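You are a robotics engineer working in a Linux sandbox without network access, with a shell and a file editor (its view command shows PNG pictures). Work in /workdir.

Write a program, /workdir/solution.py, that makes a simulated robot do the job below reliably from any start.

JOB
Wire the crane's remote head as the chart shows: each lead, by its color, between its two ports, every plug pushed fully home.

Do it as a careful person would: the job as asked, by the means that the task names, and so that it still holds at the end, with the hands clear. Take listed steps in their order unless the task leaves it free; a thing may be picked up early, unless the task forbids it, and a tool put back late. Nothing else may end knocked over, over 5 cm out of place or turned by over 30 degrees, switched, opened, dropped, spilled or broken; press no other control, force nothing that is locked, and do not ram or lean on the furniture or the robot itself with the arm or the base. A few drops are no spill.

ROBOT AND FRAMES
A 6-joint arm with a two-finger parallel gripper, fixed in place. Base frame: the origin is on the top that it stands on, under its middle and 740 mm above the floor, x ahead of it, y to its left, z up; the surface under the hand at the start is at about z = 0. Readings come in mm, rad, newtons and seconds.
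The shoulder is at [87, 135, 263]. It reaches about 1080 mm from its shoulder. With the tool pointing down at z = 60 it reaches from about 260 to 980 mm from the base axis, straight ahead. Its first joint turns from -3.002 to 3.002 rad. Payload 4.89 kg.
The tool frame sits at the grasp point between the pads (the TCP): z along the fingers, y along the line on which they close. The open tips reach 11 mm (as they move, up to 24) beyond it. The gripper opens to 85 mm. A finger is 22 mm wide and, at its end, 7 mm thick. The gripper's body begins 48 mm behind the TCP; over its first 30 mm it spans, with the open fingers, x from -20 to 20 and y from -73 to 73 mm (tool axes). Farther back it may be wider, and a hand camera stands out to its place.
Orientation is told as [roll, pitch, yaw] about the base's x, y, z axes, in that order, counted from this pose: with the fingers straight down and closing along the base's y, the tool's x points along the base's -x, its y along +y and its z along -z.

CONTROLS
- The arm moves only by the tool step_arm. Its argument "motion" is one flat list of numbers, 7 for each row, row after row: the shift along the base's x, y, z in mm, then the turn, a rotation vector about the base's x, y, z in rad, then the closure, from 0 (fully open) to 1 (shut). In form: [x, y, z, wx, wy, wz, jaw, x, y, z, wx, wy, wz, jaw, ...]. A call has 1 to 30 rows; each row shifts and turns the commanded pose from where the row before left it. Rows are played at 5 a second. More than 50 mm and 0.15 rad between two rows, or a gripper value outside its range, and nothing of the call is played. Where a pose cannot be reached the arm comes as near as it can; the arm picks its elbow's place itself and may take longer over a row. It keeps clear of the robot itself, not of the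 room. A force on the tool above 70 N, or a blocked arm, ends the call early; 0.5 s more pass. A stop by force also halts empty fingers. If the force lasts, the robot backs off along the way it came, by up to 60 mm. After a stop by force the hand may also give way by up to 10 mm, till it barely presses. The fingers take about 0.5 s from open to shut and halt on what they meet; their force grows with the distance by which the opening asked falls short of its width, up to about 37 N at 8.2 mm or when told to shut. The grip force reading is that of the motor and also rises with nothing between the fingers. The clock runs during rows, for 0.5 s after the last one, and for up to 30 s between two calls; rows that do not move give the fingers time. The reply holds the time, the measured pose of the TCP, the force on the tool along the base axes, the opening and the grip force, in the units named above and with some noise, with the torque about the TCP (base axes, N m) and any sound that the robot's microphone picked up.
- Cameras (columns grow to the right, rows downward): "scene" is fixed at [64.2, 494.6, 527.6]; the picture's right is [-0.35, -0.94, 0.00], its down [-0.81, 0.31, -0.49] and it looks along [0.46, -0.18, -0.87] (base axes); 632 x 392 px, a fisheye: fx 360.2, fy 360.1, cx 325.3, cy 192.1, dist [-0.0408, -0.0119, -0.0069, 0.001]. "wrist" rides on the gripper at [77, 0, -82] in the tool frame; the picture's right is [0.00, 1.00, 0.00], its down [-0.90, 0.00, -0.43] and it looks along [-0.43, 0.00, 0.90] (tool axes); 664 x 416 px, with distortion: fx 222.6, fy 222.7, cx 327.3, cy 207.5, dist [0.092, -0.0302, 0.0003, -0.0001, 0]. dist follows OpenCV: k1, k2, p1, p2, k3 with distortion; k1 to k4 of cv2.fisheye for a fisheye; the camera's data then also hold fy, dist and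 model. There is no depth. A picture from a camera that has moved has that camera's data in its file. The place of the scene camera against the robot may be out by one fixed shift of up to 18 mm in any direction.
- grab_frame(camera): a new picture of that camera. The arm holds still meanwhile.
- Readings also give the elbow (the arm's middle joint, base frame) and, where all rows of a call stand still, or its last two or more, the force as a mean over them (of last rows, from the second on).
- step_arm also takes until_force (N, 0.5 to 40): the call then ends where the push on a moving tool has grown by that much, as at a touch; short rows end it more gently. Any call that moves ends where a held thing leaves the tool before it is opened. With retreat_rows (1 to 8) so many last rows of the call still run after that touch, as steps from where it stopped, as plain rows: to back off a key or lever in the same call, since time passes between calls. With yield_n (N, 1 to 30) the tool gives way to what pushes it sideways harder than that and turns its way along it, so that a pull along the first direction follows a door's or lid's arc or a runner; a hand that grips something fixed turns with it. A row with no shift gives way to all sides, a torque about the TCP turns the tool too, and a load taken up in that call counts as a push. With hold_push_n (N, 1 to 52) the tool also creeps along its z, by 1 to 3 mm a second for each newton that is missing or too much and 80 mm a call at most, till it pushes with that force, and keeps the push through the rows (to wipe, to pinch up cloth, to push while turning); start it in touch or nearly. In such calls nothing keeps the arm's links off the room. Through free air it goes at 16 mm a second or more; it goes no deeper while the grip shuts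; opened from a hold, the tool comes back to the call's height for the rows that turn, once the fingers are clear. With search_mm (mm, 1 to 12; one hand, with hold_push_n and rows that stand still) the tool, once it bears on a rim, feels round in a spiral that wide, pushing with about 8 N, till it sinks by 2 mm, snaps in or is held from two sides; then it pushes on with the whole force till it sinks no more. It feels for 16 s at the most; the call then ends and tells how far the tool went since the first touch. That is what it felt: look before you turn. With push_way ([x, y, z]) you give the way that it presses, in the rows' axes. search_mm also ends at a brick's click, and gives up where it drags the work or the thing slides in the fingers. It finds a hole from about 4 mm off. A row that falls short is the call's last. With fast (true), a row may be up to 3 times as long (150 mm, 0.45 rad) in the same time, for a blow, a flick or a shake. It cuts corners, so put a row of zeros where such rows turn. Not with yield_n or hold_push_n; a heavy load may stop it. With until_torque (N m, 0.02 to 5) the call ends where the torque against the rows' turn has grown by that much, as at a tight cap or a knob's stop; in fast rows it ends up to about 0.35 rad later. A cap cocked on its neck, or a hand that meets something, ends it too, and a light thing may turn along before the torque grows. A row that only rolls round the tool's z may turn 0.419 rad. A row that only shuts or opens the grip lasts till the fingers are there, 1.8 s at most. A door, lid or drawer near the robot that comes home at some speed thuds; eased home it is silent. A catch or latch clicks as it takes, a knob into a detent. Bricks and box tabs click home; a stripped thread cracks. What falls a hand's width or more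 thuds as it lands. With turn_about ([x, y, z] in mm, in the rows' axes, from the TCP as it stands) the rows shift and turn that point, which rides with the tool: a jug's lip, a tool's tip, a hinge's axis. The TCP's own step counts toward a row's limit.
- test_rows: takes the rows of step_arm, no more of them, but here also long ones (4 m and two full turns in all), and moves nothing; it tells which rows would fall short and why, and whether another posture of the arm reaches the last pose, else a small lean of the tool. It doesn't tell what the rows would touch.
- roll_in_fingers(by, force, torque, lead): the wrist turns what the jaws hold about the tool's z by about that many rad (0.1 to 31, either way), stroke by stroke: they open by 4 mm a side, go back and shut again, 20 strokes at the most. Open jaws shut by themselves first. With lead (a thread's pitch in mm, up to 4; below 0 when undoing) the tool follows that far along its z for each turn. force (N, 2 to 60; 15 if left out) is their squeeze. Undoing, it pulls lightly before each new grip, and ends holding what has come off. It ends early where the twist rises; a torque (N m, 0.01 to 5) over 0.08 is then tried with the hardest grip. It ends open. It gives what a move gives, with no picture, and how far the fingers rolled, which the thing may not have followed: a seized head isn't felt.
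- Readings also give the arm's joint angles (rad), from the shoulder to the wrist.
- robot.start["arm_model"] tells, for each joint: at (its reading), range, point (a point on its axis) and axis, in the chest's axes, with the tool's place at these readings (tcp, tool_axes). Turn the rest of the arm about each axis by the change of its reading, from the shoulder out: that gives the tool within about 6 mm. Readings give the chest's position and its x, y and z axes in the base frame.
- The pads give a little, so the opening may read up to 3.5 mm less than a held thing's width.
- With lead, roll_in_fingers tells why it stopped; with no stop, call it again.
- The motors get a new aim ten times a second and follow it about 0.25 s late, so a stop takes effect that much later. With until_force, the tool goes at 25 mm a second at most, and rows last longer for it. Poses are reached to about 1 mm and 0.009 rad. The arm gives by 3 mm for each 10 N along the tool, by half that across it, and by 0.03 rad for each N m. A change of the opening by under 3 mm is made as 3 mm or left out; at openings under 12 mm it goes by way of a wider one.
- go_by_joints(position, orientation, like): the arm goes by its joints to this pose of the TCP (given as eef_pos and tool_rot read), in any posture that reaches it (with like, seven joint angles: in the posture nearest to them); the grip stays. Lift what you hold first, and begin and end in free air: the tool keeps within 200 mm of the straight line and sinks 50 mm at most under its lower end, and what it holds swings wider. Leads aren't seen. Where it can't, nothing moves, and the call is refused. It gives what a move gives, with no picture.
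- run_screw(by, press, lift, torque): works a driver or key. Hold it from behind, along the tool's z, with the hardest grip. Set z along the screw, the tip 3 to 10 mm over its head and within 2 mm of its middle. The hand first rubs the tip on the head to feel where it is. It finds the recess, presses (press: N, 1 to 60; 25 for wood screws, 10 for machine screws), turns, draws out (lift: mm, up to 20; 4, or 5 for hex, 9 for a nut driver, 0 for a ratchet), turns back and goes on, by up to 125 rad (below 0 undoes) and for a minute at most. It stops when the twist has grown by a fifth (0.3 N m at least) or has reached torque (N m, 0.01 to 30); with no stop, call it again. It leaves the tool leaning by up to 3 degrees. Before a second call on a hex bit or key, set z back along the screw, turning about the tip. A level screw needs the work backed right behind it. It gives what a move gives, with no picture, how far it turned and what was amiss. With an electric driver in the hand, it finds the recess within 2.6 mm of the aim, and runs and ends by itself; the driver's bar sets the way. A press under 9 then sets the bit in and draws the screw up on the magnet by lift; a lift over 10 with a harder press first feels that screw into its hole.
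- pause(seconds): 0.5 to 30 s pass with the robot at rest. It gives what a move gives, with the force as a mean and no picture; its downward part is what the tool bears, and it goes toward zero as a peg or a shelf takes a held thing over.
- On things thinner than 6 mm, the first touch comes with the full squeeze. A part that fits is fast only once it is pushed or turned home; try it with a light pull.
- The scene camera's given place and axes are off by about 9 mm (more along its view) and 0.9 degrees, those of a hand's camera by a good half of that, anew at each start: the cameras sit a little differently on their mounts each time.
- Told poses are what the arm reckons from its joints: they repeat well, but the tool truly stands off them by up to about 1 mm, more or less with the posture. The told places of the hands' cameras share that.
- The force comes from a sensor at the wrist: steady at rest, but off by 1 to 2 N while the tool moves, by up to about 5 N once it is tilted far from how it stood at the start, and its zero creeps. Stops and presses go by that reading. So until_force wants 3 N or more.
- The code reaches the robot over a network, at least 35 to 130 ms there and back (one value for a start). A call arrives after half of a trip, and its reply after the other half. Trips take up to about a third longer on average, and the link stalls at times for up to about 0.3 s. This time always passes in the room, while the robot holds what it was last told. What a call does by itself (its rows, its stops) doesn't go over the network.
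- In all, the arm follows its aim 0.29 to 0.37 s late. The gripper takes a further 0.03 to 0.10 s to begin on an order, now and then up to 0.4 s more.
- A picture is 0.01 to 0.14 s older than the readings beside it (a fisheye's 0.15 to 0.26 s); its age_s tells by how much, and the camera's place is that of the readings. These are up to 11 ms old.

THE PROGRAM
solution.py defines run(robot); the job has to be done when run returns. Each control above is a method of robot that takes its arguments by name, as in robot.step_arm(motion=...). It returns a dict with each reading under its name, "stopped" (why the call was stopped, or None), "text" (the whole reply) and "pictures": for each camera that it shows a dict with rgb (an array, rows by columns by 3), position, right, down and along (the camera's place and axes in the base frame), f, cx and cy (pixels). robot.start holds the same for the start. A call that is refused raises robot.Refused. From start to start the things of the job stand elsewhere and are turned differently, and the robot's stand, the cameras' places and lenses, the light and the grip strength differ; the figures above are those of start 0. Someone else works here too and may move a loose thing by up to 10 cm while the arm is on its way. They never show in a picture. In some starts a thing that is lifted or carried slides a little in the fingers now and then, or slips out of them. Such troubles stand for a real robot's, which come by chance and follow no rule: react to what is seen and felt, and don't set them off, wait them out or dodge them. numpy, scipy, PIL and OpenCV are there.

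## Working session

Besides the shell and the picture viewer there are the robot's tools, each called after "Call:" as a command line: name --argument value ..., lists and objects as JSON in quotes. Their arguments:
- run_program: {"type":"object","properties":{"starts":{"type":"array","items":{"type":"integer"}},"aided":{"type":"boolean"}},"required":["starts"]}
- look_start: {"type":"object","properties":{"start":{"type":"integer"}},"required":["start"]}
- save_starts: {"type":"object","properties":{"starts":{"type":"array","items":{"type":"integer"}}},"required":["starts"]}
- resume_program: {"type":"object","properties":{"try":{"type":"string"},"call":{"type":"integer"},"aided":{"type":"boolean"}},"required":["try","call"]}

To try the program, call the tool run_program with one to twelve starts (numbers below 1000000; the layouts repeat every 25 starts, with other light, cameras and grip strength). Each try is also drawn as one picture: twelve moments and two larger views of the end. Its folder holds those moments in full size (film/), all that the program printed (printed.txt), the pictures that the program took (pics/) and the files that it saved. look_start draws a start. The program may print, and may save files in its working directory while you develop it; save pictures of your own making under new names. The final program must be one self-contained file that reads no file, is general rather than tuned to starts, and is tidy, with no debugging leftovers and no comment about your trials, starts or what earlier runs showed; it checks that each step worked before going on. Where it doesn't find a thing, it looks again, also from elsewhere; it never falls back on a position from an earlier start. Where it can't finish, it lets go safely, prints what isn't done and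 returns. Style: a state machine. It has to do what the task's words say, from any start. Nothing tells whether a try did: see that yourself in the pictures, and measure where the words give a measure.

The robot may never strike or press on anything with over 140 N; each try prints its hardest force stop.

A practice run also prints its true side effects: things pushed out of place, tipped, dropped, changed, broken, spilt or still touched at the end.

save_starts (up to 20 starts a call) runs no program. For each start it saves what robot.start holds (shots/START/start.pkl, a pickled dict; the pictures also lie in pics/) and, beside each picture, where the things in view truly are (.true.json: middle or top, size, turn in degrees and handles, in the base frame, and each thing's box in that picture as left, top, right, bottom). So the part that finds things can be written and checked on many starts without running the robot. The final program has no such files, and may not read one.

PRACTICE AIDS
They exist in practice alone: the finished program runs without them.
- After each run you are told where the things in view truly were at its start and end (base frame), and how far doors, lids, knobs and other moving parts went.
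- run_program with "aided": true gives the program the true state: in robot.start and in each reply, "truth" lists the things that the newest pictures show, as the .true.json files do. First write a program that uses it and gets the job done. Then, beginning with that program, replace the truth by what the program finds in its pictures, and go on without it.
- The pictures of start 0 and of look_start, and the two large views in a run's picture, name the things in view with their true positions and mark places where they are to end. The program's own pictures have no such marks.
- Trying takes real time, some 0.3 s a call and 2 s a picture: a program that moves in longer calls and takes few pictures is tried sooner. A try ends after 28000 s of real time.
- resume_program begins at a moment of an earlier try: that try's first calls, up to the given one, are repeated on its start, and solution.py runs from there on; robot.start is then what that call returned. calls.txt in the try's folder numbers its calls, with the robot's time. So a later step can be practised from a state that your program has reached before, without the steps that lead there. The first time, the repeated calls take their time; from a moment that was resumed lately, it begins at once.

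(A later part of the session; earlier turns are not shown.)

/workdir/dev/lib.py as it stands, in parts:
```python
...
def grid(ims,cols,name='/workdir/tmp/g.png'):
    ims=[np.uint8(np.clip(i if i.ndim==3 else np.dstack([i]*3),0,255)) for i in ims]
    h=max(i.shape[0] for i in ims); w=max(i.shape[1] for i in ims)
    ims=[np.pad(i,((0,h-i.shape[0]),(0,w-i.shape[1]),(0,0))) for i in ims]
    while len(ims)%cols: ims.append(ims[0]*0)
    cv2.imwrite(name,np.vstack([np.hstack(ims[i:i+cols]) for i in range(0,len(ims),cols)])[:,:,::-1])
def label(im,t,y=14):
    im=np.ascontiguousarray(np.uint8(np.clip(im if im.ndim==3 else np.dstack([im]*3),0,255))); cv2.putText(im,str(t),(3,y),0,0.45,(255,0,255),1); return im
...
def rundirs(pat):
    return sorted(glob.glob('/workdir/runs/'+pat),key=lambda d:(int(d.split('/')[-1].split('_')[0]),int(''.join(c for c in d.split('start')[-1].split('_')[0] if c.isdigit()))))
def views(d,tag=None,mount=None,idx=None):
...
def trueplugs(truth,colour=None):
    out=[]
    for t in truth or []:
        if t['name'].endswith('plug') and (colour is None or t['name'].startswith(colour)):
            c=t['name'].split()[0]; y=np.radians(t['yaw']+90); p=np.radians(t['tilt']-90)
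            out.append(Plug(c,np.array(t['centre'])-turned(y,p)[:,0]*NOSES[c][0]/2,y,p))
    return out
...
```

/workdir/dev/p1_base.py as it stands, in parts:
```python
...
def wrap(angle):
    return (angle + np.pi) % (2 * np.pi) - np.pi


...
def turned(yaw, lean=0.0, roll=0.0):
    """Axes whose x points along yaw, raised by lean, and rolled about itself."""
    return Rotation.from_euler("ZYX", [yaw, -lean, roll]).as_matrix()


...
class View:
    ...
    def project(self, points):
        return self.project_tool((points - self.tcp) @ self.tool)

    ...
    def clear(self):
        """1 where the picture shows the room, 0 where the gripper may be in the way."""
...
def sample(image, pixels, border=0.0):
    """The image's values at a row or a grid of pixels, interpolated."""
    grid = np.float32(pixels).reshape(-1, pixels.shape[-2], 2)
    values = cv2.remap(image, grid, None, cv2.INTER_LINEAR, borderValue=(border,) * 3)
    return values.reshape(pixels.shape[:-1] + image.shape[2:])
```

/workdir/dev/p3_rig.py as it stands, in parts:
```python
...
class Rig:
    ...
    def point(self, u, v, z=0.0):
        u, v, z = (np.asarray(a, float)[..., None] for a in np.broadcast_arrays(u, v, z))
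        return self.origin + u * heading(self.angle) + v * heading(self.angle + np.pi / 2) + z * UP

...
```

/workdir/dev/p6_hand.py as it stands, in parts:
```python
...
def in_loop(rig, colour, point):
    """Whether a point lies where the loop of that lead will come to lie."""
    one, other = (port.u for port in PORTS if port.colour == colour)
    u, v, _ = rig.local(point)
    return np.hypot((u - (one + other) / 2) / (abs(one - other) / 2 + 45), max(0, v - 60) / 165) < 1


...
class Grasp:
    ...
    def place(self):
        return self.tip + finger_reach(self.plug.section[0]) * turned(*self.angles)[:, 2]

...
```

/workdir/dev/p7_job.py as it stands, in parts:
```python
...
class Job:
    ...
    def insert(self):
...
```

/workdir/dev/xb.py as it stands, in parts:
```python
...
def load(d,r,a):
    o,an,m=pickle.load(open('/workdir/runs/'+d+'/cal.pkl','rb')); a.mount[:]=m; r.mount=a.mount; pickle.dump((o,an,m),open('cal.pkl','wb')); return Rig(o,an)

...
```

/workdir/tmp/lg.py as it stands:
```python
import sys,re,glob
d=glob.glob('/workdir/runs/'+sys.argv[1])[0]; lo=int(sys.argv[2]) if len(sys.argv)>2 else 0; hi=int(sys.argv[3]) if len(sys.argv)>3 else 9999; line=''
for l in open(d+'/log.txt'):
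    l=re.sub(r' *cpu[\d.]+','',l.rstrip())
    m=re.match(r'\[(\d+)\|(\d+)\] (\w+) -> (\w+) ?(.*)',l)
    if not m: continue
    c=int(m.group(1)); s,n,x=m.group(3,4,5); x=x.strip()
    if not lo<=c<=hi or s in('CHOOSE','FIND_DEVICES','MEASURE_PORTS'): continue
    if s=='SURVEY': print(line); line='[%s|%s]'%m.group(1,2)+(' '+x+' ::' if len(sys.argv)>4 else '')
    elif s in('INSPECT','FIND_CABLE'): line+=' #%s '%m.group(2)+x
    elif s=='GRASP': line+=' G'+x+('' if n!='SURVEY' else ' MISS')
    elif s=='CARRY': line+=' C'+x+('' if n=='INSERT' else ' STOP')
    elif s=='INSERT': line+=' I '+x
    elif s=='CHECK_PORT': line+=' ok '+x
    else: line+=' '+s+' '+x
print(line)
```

```bash
cd /workdir && cat dev/lib.py; python tmp/lg.py 040_start139 | cut -c1-260 | head -32
```

```text
import glob,os,pickle,sys
for _f in sorted(glob.glob('/workdir/dev/p[0-9]*.py')):
    exec(compile(open(_f).read(),_f,'exec'))
def oldviews(d):
    out=[]
    for f in sorted(glob.glob(f'{d}/e*.pkl'),key=lambda f:int(f.split('/e')[-1][:-4])):
        o=pickle.load(open(f,'rb'))
        if 'wrist' in o['pictures']:
            v=View(o['pictures']['wrist'],o['reading']['eef_pos'],o['reading']['grip_width'],np.zeros(6)); v.truth=o.get('truth'); out.append(v)
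    return out
def grid(ims,cols,name='/workdir/tmp/g.png'):
    ims=[np.uint8(np.clip(i if i.ndim==3 else np.dstack([i]*3),0,255)) for i in ims]
    h=max(i.shape[0] for i in ims); w=max(i.shape[1] for i in ims)
    ims=[np.pad(i,((0,h-i.shape[0]),(0,w-i.shape[1]),(0,0))) for i in ims]
    while len(ims)%cols: ims.append(ims[0]*0)
    cv2.imwrite(name,np.vstack([np.hstack(ims[i:i+cols]) for i in range(0,len(ims),cols)])[:,:,::-1])
def label(im,t,y=14):
    im=np.ascontiguousarray(np.uint8(np.clip(im if im.ndim==3 else np.dstack([im]*3),0,255))); cv2.putText(im,str(t),(3,y),0,0.45,(255,0,255),1); return im
class Rec:
    """dev wrapper: logs each picture's readings and truth"""
    def __init__(s,robot):
        s.r=robot; s.start=robot.start; s.Refused=robot.Refused; s.last=robot.start; s.meta=[]; s.tag=''; s.truth=robot.start.get('truth'); s.calls=0; s.mount=np.zeros(6); s.log=open('moves.txt','w')
    def step_arm(s,**k):
        o=s.r.step_arm(**k); s.last=o; s.calls+=1
        ex=[l for l in o['text'].split('\n') if l.startswith(('heard','the tool went','mean force','out of reach'))]
        print(s.calls,s.tag,'t',o['time'],len(k['motion'])//7,{a:b for a,b in k.items() if a!='motion'},o['eef_pos'],o['tool_rot'],'F',o['contact_force'],'w',o['grip_width'],o['grip_force'],'q7',o['joint angles'][-1],(o['stopped'] or '')[:90],ex,file=s.log,flush=True)
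        return o
    def __getattr__(s,n):
        f=getattr(s.r,n)
        def g(**k):
            s.calls+=1; o=f(**k); print(s.calls,n,o['text'][:150].replace('\n',' '),file=s.log,flush=True); return o
        return g
    def grab_frame(s,camera):
        o=s.r.grab_frame(camera=camera); s.calls+=1
        s.truth=o.get('truth')
        if camera=='wrist':
            s.meta.append(dict(tag=s.tag,tcp=s.last['eef_pos'],opening=s.last['grip_width'],truth=s.truth,call=s.calls,mount=np.array(s.mount)))
            pickle.dump(s.meta,open('meta.pkl','wb'))
            print(s.calls,'PIC',len(s.meta)-1,s.tag,file=s.log,flush=True)
        return o
import json
def rundirs(pat):
    return sorted(glob.glob('/workdir/runs/'+pat),key=lambda d:(int(d.split('/')[-1].split('_')[0]),int(''.join(c for c in d.split('start')[-1].split('_')[0] if c.isdigit()))))
def views(d,tag=None,mount=None,idx=None):
    meta=pickle.load(open(d+'/meta.pkl','rb')); fs=sorted(glob.glob(d+'/pics/*_wrist.png'),key=lambda f:int(f.split('/')[-1].split('_')[0]))[-len(meta):]
    out=[]
    for i,(m,f) in enumerate(zip(meta,fs)):
        if tag is not None and not m['tag'].startswith(tag): continue
        if idx is not None and i not in idx: continue
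        p=json.load(open(f[:-4]+'.json')); p['rgb']=cv2.imread(f)[:,:,::-1].copy()
        v=View(p,m['tcp'],m['opening'],m.get('mount',np.zeros(6)) if mount is None else mount); v.truth=m['truth']; v.tag=m['tag']; v.file=f; v.told=np.array(p['position']); v.i=i; out.append(v)
    return out
def showmaps(maps,table=None):
    im=np.zeros(maps['red'].shape+(3,))
    for c,k in (('red',(255,0,0)),('green',(0,220,0)),('blue',(40,70,255)),('white',(255,255,255))): im+=maps[c][...,None]*k
    if table is not None: im=im*(0.35+0.65*table[...,None])+(1-table[...,None])*[40,0,40]
    return im
def dataset():
    C=pickle.load(open('/workdir/tmp/cal.pkl','rb'))
    return [(d,Rig(o,a),m) for d,(o,a,m) in C.items() if not d.endswith('23')]
def trueplugs(truth,colour=None):
    out=[]
    for t in truth or []:
        if t['name'].endswith('plug') and (colour is None or t['name'].startswith(colour)):
            c=t['name'].split()[0]; y=np.radians(t['yaw']+90); p=np.radians(t['tilt']-90)
            out.append(Plug(c,np.array(t['centre'])-turned(y,p)[:,0]*NOSES[c][0]/2,y,p))
    return out
def drawplug(im,view,p,col=(255,0,255),k=1,off=(0,0)):
    for part in p.outlines():
        cv2.polylines(im,[np.int32(cv2.convexHull(np.float32((view.project(part)-off+.5)*k-.5))*16)],True,col,1,cv2.LINE_AA,4)

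[33|16] #20 W(-280,50,7) h66 m0.86 >-390 {L20 r-7 b2 op36 sw-66 f5 c6} Gw21.6 C(0.3,1.0,-0.8) p0 I 10.9:0 9.3:4 7.6:8 7.3:14 srch5.6 5.5:14(-8,-6) 3.4:16(-8,-6) 2.7:22(-9,-4) r-0.5 r-1.0 r-1.1 r-1.1 r-0.7 r-0.9 r-1.1 r-1.3 r-0.8 r-1.1 r-1.0 r-1.3 PUT_DOWN to(-
[89|25] CHECK_ALL 
[96|28] #32 W(-422,85,7) h-3 m0.92 >-390 {L0 b4 op36 sw3 f0 c25} Gw21.1 C(-0.4,0.1,-0.4) p0 I -0.5:13 ok 
[136|38] #41 W(-261,103,7) h45 m0.90 >-275 {L0 b4 op36 sw-45 f1 c27} Gw21.1 C(-0.7,-0.2,0.1) p0 I -0.1:16 ok 
[175|47] #51 G(-6,203,7) h-121 m0.91 >aside HIGH {L0 b2 op30 f0 c83} Gw15.2 PARK lane(-282,310)>(-2,310)
[204|55] #59 R(-37,85,7) h-60 m0.87 >165 {L0 b4 op28 sw60 f0 c19} Gw13.2 C(-0.2,-0.1,-0.2) p0 I -0.4:12S ok 
[247|65] #68 R(-62,129,7) h-68 m0.87 >60 {FL-33 b0 op28 sw68 f0 c80} Gw12.8 C(0.2,-0.3,0.1) p0 I 0.6:10S ok 
[284|74] #78 B(-82,222,7) h89 m0.85 >-60 HIGH {FL-33 b4 hi op30 sw-89 f57 c40} Gw15.2 Clane(-240,318)>(-60,103) (1.0,0.1,0.2) p0 I 0.8:11S ok 
[328|84] #90 G(-138,205,7) h15 m0.89 >aside HIGH {L0 b2 op30 f0 c54} Gw15.2 PARK lane(-382,310)>(-102,310)
[361|94] #102 G(-96,309,9) h99 m0.89 p-5 >aside HIGH {L0 b2 op30 f0 c137} Gw15.2 PARK lane(-234,310)>(46,310)
[398|106] #109 B(-144,241,9) h-57 m0.72 p-6 ERR(6,-7,1) dy91 tp-6 >-215 {FL-33 b0 op30 sw57 f0 c154} Gw14.1 PUT_DOWN to(-169,165) TIP
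[424|113] #116 B(-166,160,7) h5 m0.83 ERR(7,-6,-1) dy92 tp-1 >-215 {L0 r7 b4 hi op30 sw-5 f47 c24} Gw14.3 PUT_DOWN to(-166,239) TIP
[450|120] #123 B(-167,229,9) h-38 m0.84 p-6 ERR(6,-7,0) dy90 tp-5 >-215 {L0 b4 op30 sw38 f0 c71} Gw14.1 PUT_DOWN to(-226,148) TIP
[478|127] #130 B(-243,158,8) h-24 m0.83 p-7 ERR(6,-7,0) dy90 tp-6 >-215 {L0 b4 op30 sw24 f0 c30} Gw14.1 PUT_DOWN to(-147,189) TIP
[505|134] #137 B(-142,178,7) h-0 m0.83 ERR(8,-6,-1) dy109 tp0 >-215 {L0 b4 op30 sw0 f0 c40} Gw14.1 PUT_DOWN to(-218,153) TIP
[534|141] #144 B(-232,164,9) h-33 m0.84 p-6 ERR(6,-7,0) dy90 tp-5 >-215 {L0 b4 op30 sw33 f0 c32} Gw14.1 PUT_DOWN to(-138,194) TIP
[562|148] #151 B(-137,186,7) h-4 m0.82 ERR(8,-7,-1) dy109 tp0 >-215 {L0 b4 op30 sw4 f0 c44} Gw14.1 PUT_DOWN to(-232,155) TIP
[591|155] #158 B(-241,154,9) h-20 m0.83 p-6 ERR(6,-6,0) dy90 tp-5 >-215 {L0 b4 op30 sw20 f0 c29} Gw14.1 PUT_DOWN to(-160,213) TIP
[618|162] #165 B(-157,207,7) h-16 m0.82 ERR(13,-3,-1) dy152 tp0 >-215 {L0 b4 op30 sw16 f0 c57} Gw14.1 PUT_DOWN to(-222,160) TIP
[647|169] #172 B(-232,157,8) h-22 m0.83 p-5 ERR(6,-6,0) dy91 tp-4 >-215 {L0 b4 op30 sw22 f0 c30} Gw14.1 PUT_DOWN to(-151,216) TIP
[674|176] #179 B(-150,210,7) h-17 m0.82 ERR(12,-3,-1) dy154 tp0 >-215 {L0 b4 op30 sw17 f0 c59} Gw14.1 PUT_DOWN to(-231,152) TIP
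[703|183] #186 B(-239,153,9) h-17 m0.83 p-6 ERR(7,-6,1) dy90 tp-5 >-215 {L0 b4 op30 sw17 f0 c29} Gw14.1 PUT_DOWN to(-158,211) TIP
[730|190] #193 B(-156,207,7) h-14 m0.82 ERR(10,-5,-1) dy125 tp0 >-215 {L0 b4 op30 sw14 f0 c56} Gw14.1 PUT_DOWN to(-221,160) TIP
[759|197] #200 B(-231,161,8) h-19 m0.83 p-3 ERR(6,-7,-0) dy90 tp-3 >-215 {L0 b4 op30 sw19 f0 c31} Gw14.1 PUT_DOWN to(-150,219) TIP
[786|204] #207 B(-167,207,7) h-21 m0.83 ERR(12,-3,-1) dy149 tp0 >-215 {L0 b4 op30 sw21 f0 c56} Gw14.1 PUT_DOWN to(-215,142) TIP
[815|211] #215 G(-13,264,7) h132 m0.87 ERR(-1,-0,-1) dy1 tp-3 >0 {L0 b4 op30 sw-132 f0 c117} Gw15.2 C(0.5,-0.1,0.2) p-2 I 6.3:6 5.8:11 4.9:16 4.0:20 r0.8 r0.2 r0.1 r0.0 r0.8 r0.0 r0.1 r0.1 r0.5 r0.1 r0.2 r0.1 PUT_DOWN to(0,115)
[870|220] CHECK_ALL 
[919|223] #227 G(13,124,10) h65 m0.88 p-8 >0 {L20 b2 op30 sw-65 f0 c3} Gw14.7 C(0.9,0.3,-1.0) p1 I 0.2:13 ok 
[961|233] #236 G(-238,289,7) h-160 m0.88 ERR(-1,0,-0) dy0 tp-3 >-155 {FL-33 r-7 b0 op30 sw160 f0 c13} Gw14.7 C STOP PUT_DOWN to(16,142)
[987|240] #243 Gc(25,138,30) h-8 >aside {FL0 b0 op22 f61 c50} Gw0.0 PUT_DOWN to(-18,152)
[1010|246] #249 G(27,142,13) h-9 m0.83 p-6 ERR(-0,2,-1) dy-18 tp-4 >-155 {L20 b2 op30 sw9 f81 c82} Gw14.1 PUT_DOWN to(-46,243) TIP
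```

```bash
cd /workdir && for r in 040_start140 040_start153 040_start145 040_start139 040_start142 040_start144 040_start147 040_start151 040_start161; do echo $r $(grep -E "GRASP.* w 2[01]" runs/$r/moves.txt | head -2 | sed -E 's/.* w ([0-9.]+) ([0-9.]+).*/\1:\2/') / $(grep -E "INSERT.* w 2[01]" runs/$r/moves.txt | sed -n 4,5p | sed -E 's/.* w ([0-9.]+) ([0-9.]+).*/\1:\2/') / $(grep -E "GRASP.* w 1[345]" runs/$r/moves.txt | head -2 | sed -E 's/.* w ([0-9.]+) ([0-9.]+).*/\1:\2/'); done; sed -n '/^29[0-9] /,/^312 /p' runs/040_start140/moves.txt | grep INSERT | cut -c1-170
```

```text
040_start140 21.6:0.0 21.6:0.0 / 21.6:14.6 21.6:14.8 / 13.1:28.6 13.6:28.6
040_start153 21.1:25.0 21.1:24.7 / 20.8:10.9 20.8:10.2 / 13.1:25.2 15.7:24.5
040_start145 21.7:29.1 20.8:28.7 / 20.8:13.5 20.8:12.4 / 15.2:28.9 13.9:29.4
040_start139 21.6:43.6 21.1:44.4 / 21.6:27.1 21.6:27.6 / 15.2:43.8 13.2:44.1
040_start142 21.8:0.0 21.8:0.0 / 21.1:17.6 21.1:18.5 / 13.1:34.0 15.4:33.6
040_start144 21.2:44.0 21.2:43.4 / 20.9:27.8 20.9:26.8 / 13.6:43.7 14.8:43.6
040_start147 20.8:32.6 20.8:32.6 / 20.8:17.3 20.8:17.8 / 15.1:32.5 13.2:33.0
040_start151 21.2:29.4 20.8:28.3 / 21.2:18.3 21.2:17.9 / 13.3:29.2 13.3:28.1
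040_start161 21.1:30.5 21.1:30.7 / 20.8:19.3 20.8:18.8 / 13.3:30.8 15.2:31.1
303 INSERT t 492.2 3 {} [272.6, -414.0, 61.1] [-0.003, 0.578, -0.002] F [0.0, -0.5, -0.3] w 20.8 29.4 q7 -1.056  []
304 INSERT t 493.3 2 {} [272.6, -415.3, 59.9] [-0.003, 0.578, -0.002] F [0.0, -0.2, 0.0] w 20.8 29.2 q7 -1.058  []
305 INSERT t 494.4 2 {} [272.6, -415.3, 59.8] [-0.003, 0.578, -0.002] F [0.0, -0.5, -0.2] w 20.8 12.4 q7 -1.058  ['mean force: [-0.01, -0.3, -0.16]']
306 INSERT t 495.7 3 {} [269.9, -415.1, 59.9] [-0.003, 0.578, -0.002] F [0.1, 0.3, 0.0] w 20.8 12.4 q7 -1.063  ['mean force: [-0.02, 0.08, -0.16]']
307 INSERT t 497.0 3 {} [267.9, -415.3, 59.9] [-0.004, 0.576, -0.001] F [2.3, 0.9, -0.1] w 20.8 12.4 q7 -1.066  ['mean force: [2.07, 0.97, 0.01]']
308 INSERT t 498.2 3 {} [266.5, -415.1, 59.7] [-0.003, 0.573, 0.0] F [5.2, 0.1, -0.3] w 20.8 12.7 q7 -1.073  ['mean force: [5.31, 0.07, -0.28]']
309 INSERT t 499.5 3 {} [264.9, -415.3, 60.1] [-0.002, 0.569, 0.0] F [9.5, 0.3, -0.8] w 20.8 12.0 q7 -1.077  ['mean force: [9.47, 0.2, -0.56]']
310 INSERT t 500.8 3 {} [263.4, -415.2, 60.6] [-0.003, 0.565, 0.0] F [13.4, 0.3, -0.4] w 20.8 12.8 q7 -1.082  ['mean force: [13.3, 0.2, -0.46]']
311 INSERT t 502.1 3 {} [261.1, -415.1, 60.3] [-0.003, 0.567, 0.0] F [13.7, 0.5, 0.6] w 20.8 12.2 q7 -1.087  ['mean force: [14.41, 0.46, 0.48]']
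312 INSERT t 503.4 3 {} [258.9, -415.3, 61.1] [-0.003, 0.565, 0.0] F [13.5, 0.7, 0.2] w 20.8 12.9 q7 -1.091  ['mean force: [13.91, 0.79, -0.05]']
```

```bash
cd /workdir && cat > tmp/plan2.py <<'E'
import sys; sys.path.insert(0,'/workdir')
from dev.lib import *
best={}
for d in rundirs('0*start*'):
    if os.path.exists(d+'/meta.pkl') and os.path.exists(d+'/cal.pkl') and 'from' not in d and not d.endswith('037_start135'):
        meta=pickle.load(open(d+'/meta.pkl','rb'))
        T=[m['truth'] for m in meta[:20] if m['truth'] and len(trueplugs(m['truth']))==8]
        if meta[0]['tag'].startswith('FIND') and T: best[int(d.split('start')[-1])%25]=(d,T[0])
for k in sorted(best):
    d,T=best[k]; o,a,m=pickle.load(open(d+'/cal.pkl','rb')); rig=Rig(o,a); P=trueplugs(T); out=[]
    for c,oc in (('red','green'),('white','blue'),('red','white'),('white','green'),('green','blue'),('blue','green')):
        own=[p for p in P if p.colour==c]; mid=(own[0].centre+own[1].centre)/2; yaw=own[0].yaw+wrap(own[1].yaw-own[0].yaw)/2
        for p in P:
            if p.colour==oc:
                ah,be,_=(p.centre-mid)@turned(yaw)
                if -230<ah<25 and abs(be)<90 or in_loop(rig,c,p.centre): out.append('%s<%s(%d,%d)%s'%(c[0],oc[0],ah,be,'L'*bool(in_loop(rig,c,p.centre))))
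    print(k,' '.join(out))
E
python tmp/plan2.py; python tmp/lay.py 22,13,21,2,6,7,8,9,12,16,18,24
```

```text
0 
1 w<b(-66,-34) w<b(-74,-84)
2 b<g(110,-27)L b<g(80,-70)L
3 w<b(-115,-5) w<b(-83,-45) b<g(65,-134)L b<g(27,-169)L
4 w<b(-129,50)L w<b(-122,0)L b<g(204,-9)L
5 r<g(11,-75) w<b(-129,70)L w<b(-93,32)L b<g(164,-118)L
6 b<g(141,-65)L b<g(143,-117)L
7 w<b(-80,63)
8 b<g(-23,-149)L b<g(-69,-174)L
9 g<b(87,176)L
10 w<b(-169,38) w<b(-154,-11)L b<g(241,-49)L b<g(225,-99)L
11 w<b(-167,-3)L w<b(-153,-53)L b<g(228,-76)L b<g(215,-127)L
12 g<b(-27,-87) b<g(-15,-92)L b<g(-5,-142)L
13 w<b(-93,-66)
14 r<g(-133,-83) r<g(-87,-59) g<b(75,48)L g<b(48,93)L
15 w<b(-122,43) w<b(-94,0) g<b(207,120)L
16 w<b(-24,78) b<g(134,-62)L b<g(127,-113)L
17 w<b(-117,89) w<b(-88,45)
18 
19 w<b(-162,-11) w<b(-113,-29)
20 r<g(-62,-172)L r<g(-67,-120)L w<b(-41,64)
21 b<g(120,-136)L
22 r<g(-140,-71) r<g(-102,-34) w<b(-97,38) w<b(-102,-12)
23 b<g(-35,-172)L
24 w<b(-33,70) g<b(155,86)L
no 6
no 12
```

View /workdir/tmp/g.png

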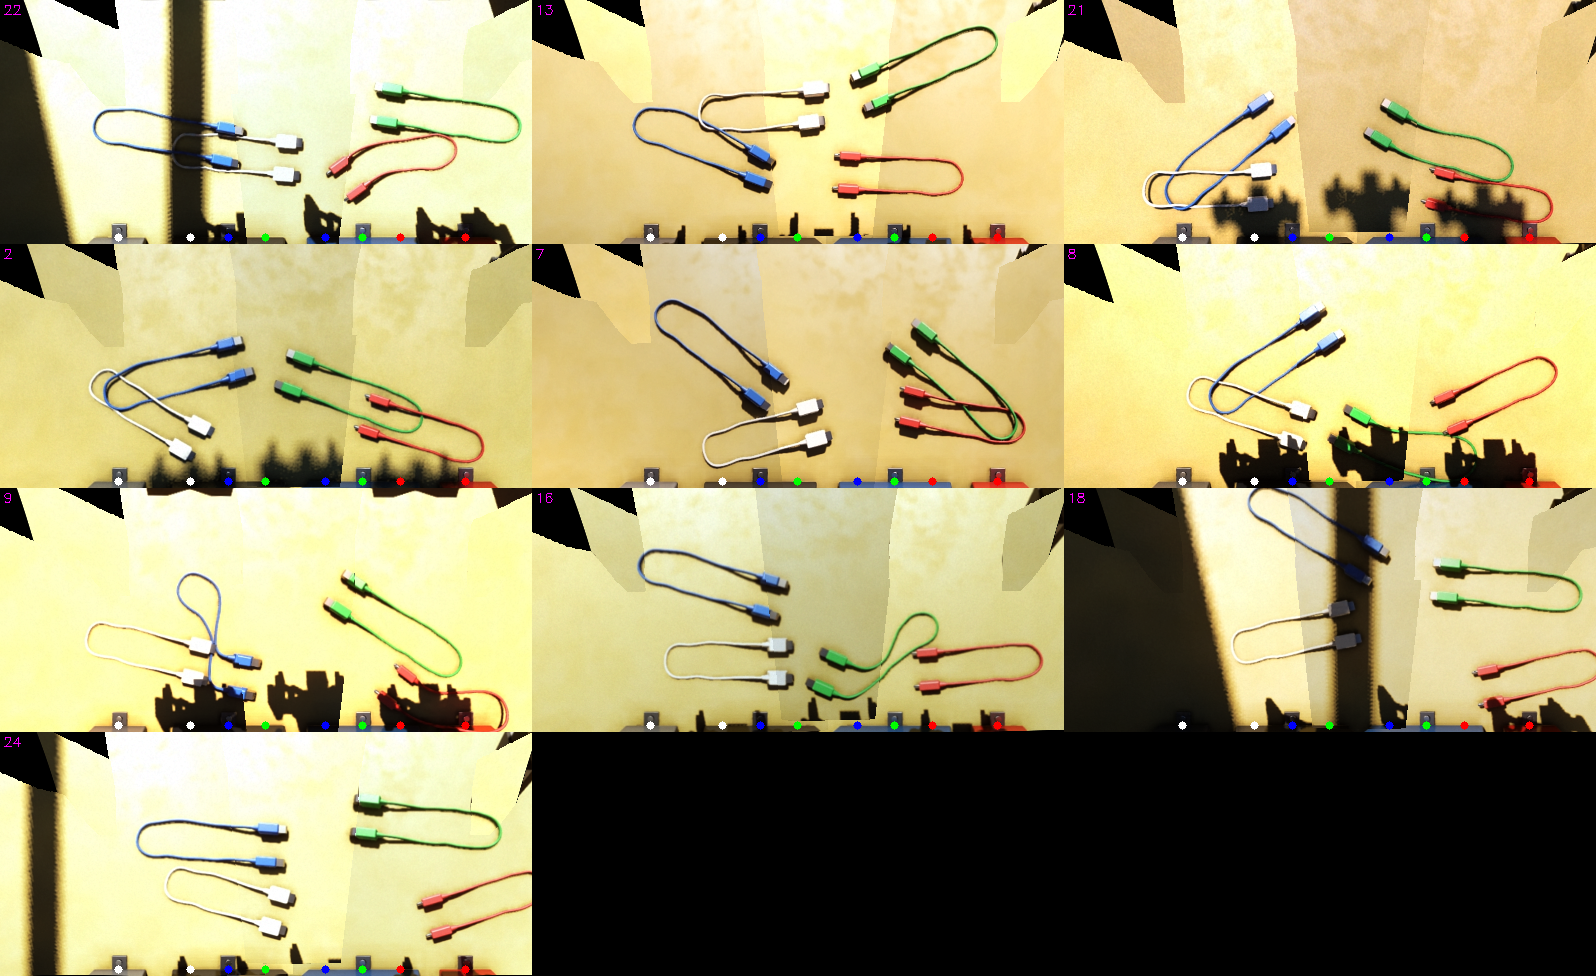

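```bash
cd /workdir && cat > tmp/top.py <<'E'
"""top.py RUN:i,j ... : top view mosaics from the survey pictures beginning at these indices"""
import sys; sys.path.insert(0,'/workdir')
from dev.lib import *
ims=[]
for spec in sys.argv[1:]:
    r,idx=spec.split(':'); d=rundirs(r)[0]; o,a,m=pickle.load(open(d+'/cal.pkl','rb')); rig=Rig(o,a)
    meta=pickle.load(open(d+'/meta.pkl','rb'))
    for i0 in map(int,idx.split(',')):
        if i0<0: i0=len(meta)+i0
        ii=[i0]
        while ii[-1]+1<len(meta) and meta[ii[-1]+1]['tag'] in('SURVEY','CHOOSE','CHECK_ALL') and len(ii)<7: ii.append(ii[-1]+1)
        V=[v for v in views(d,idx=ii,mount=m) if v.place[2]>190]; c=1.8
        u,v=np.meshgrid(np.arange(-620,300,c),np.arange(480,-10,-c)); g=rig.point(u,v,4)
        W=[sample(x.clear(),x.project(g))/np.linalg.norm(g-x.place,axis=-1)**2 for x in V]; I=np.array([sample(x.rgb,x.project(g)) for x in V])
        im=np.take_along_axis(I,np.argmax(W,0)[None,...,None],0)[0].copy()
        im=np.uint8(255*(im/255.)**1.4)
        for p in PORTS: cv2.circle(im,(int((p.u+620)/c),int(480/c)),4,{'red':(255,0,0),'green':(0,255,0),'blue':(0,0,255),'white':(255,255,255)}[p.colour],-1)
        ims.append(label(im,'%s %d'%(r,i0)))
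grid(ims,min(3,len(ims)))
E
for r in 040_start140 040_start142 040_start144 040_start147 040_start151 040_start153 040_start161 040_start139; do echo -n "$r:"; grep -A1 "PARK ->" runs/$r/log.txt | grep "SURVEY -> " | sed -E 's/^\[[0-9]+\|([0-9]+)\].*/\1/' | paste -sd, ; done > tmp/pk.txt; cat tmp/pk.txt; python tmp/top.py $(cat tmp/pk.txt)
```

```text
040_start140:51
040_start142:69
040_start144:43
040_start147:24,51,78,101
040_start151:49
040_start153:43,52
040_start161:43
040_start139:55,94,106
```

View /workdir/tmp/g.png

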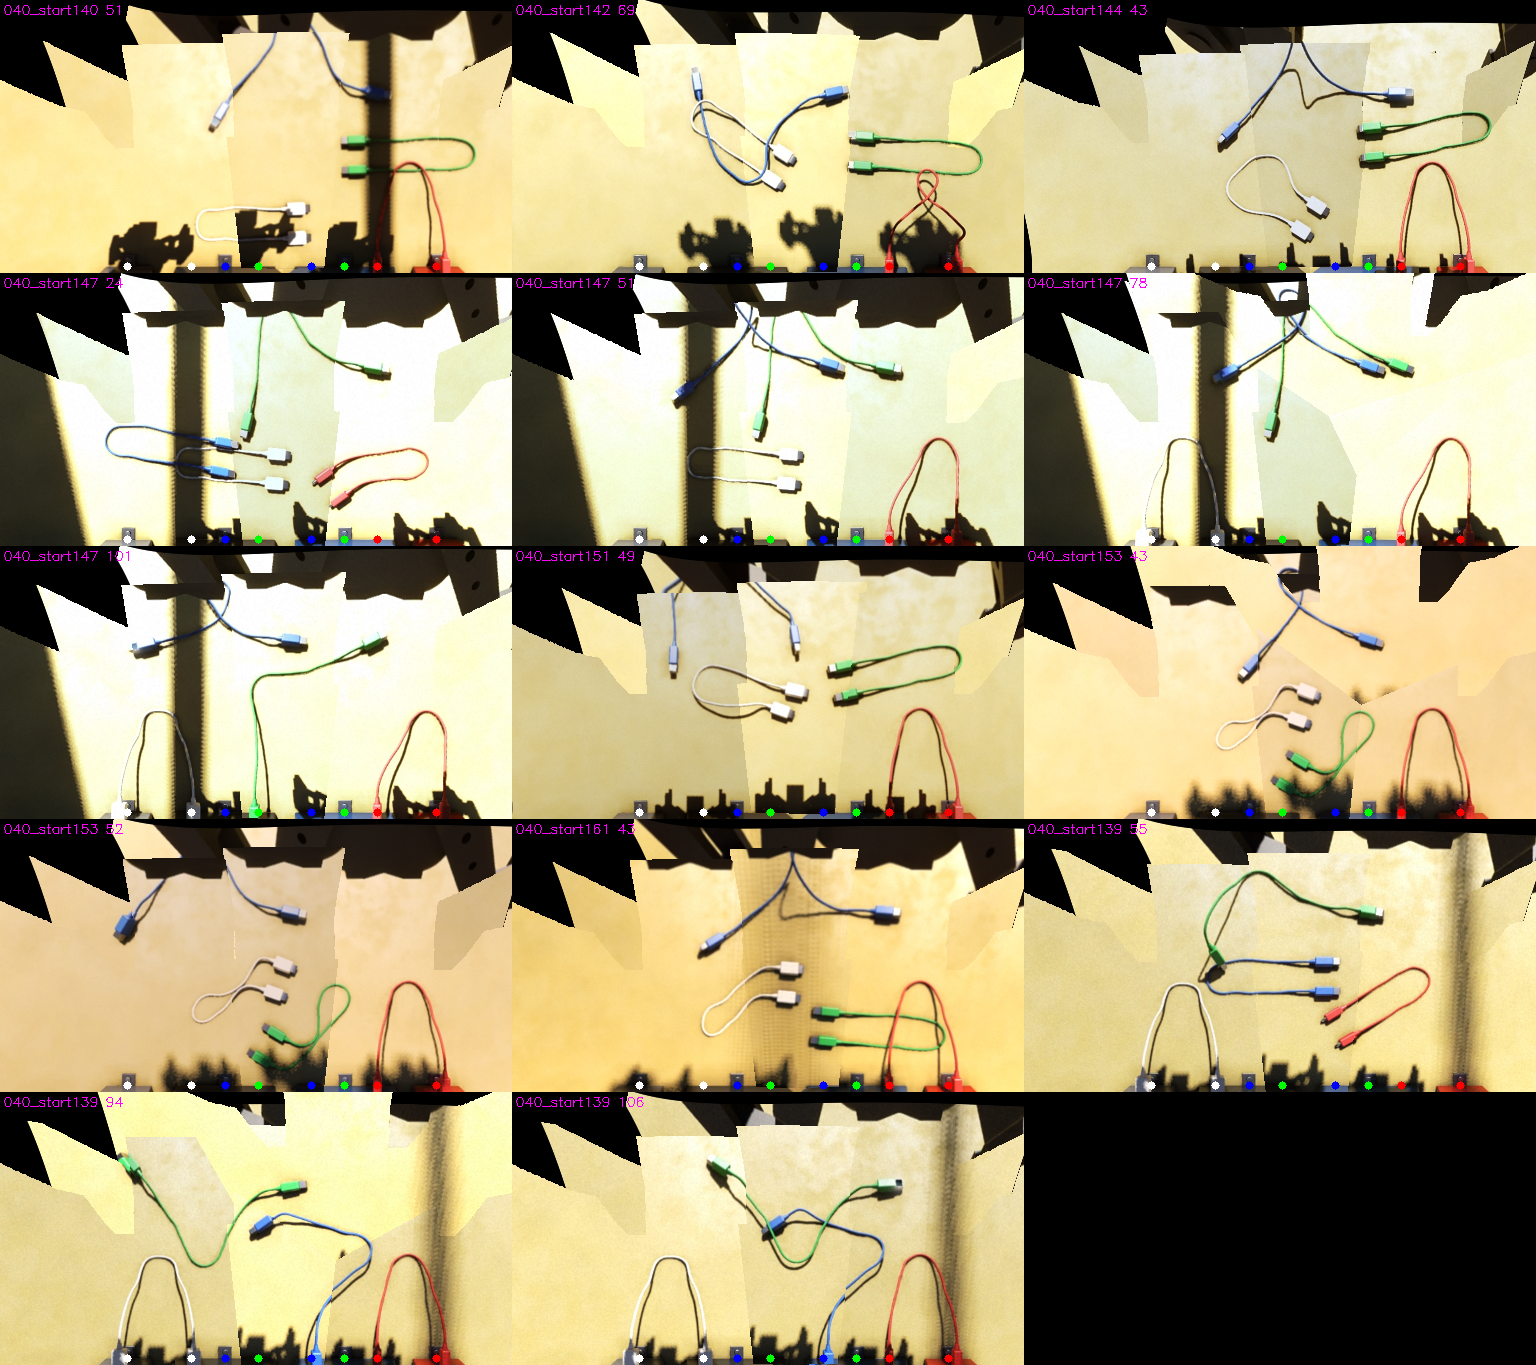

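```bash
cd /workdir && for r in 040_start140 040_start142 040_start144 040_start147 040_start151 040_start153 040_start161 040_start139; do echo "$r:"; python tmp/lg.py $r 0 9999 v | grep PARK | sed -E 's/ [RW]\([-0-9,]+\)//g; s/\{[^}]*\}//; s/ERR[^>]*//' | cut -c1-200; done
```

```text
040_start140:
[160|43] G(26,174) G(25,226) B(-184,75) B(-213,118) :: #47 B(-212,118,7) h124 m0.80 >aside HIGH  Gw15.7 PARK lane(-232,310)>(48,310)
040_start142:
[212|61] G(13,181) G(18,233) B(-206,213) B(-228,261) :: #65 B(-204,214,7) h116 m0.86 >aside HIGH  Gw15.4 PARK lane(-322,310)>(-42,310)
040_start144:
[112|35] G(13,198) G(9,250) B(-221,126) B(-251,168) :: #39 B(-221,127,7) h127 m0.79 >aside HIGH  Gw14.8 PARK lane(-232,310)>(48,310)
040_start147:
[33|16] G(42,184) G(51,235) B(-230,124) B(-221,174) :: #20 G(40,184,7) h-99 m0.88 >aside HIGH  Gw15.1 PARK lane(-232,310)>(48,310)
[143|43] G(-175,212) G(51,307) B(-231,124) B(-221,174) :: #47 B(-229,124,7) h78 m0.81 >aside HIGH  Gw15.5 PARK lane(-332,310)>(-52,310)
[251|70] G(-175,212) G(50,308) B(-307,270) B(-52,313) :: #74 B(-53,313,7) h73 m0.81 >aside HIGH  Gw15.5 PARK lane(-282,310)>(-2,310)
[327|91] G(50,309) B(-272,259) :: #97 B(-2,296,7) h95 m0.82 >aside HIGH  Gw16.4 PARK lane(-382,310)>(-102,310)
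040_start151:
[112|35] G(-12,212) G(-20,264) B(-208,125) B(-193,175) :: #45 B(-208,125,7) h69 m0.84 >aside HIGH  Gw15.2 PARK lane(-382,310)>(-102,310)
040_start153:
[109|35] G(-149,50) G(-122,95) B(-216,181) B(-232,231) :: #39 B(-216,181,7) h104 m0.79 >aside HIGH  Gw15.7 PARK lane(-300,310)>(-20,310)
[138|43] G(-149,50) G(-122,95) B(-212,266) B(-3,313) :: #48 B(-212,267,7) h-41 m0.86 >aside HIGH  Gw15.2 PARK lane(-382,310)>(-102,310)
040_start161:
[114|35] G(-54,82) G(-50,133) B(-284,149) B(-293,200) :: #39 B(-283,148,7) h99 m0.82 >aside HIGH  Gw15.2 PARK lane(-240,310)>(40,310)
040_start139:
[175|47] G(-5,203) G(23,247) B(-83,171) B(-83,222) :: #51 G(-6,203,7) h-121 m0.91 >aside HIGH  Gw15.2 PARK lane(-282,310)>(-2,310)
[328|84] G(-139,206) G(-6,315) B(-154,253) :: #90 G(-138,205,7) h15 m0.89 >aside HIGH  Gw15.2 PARK lane(-382,310)>(-102,310)
[361|94] G(-101,309) G(-382,346) B(-146,243) :: #102 G(-96,309,9) h99 m0.89 p-5 >aside HIGH  Gw15.2 PARK lane(-234,310)>(46,310)
```

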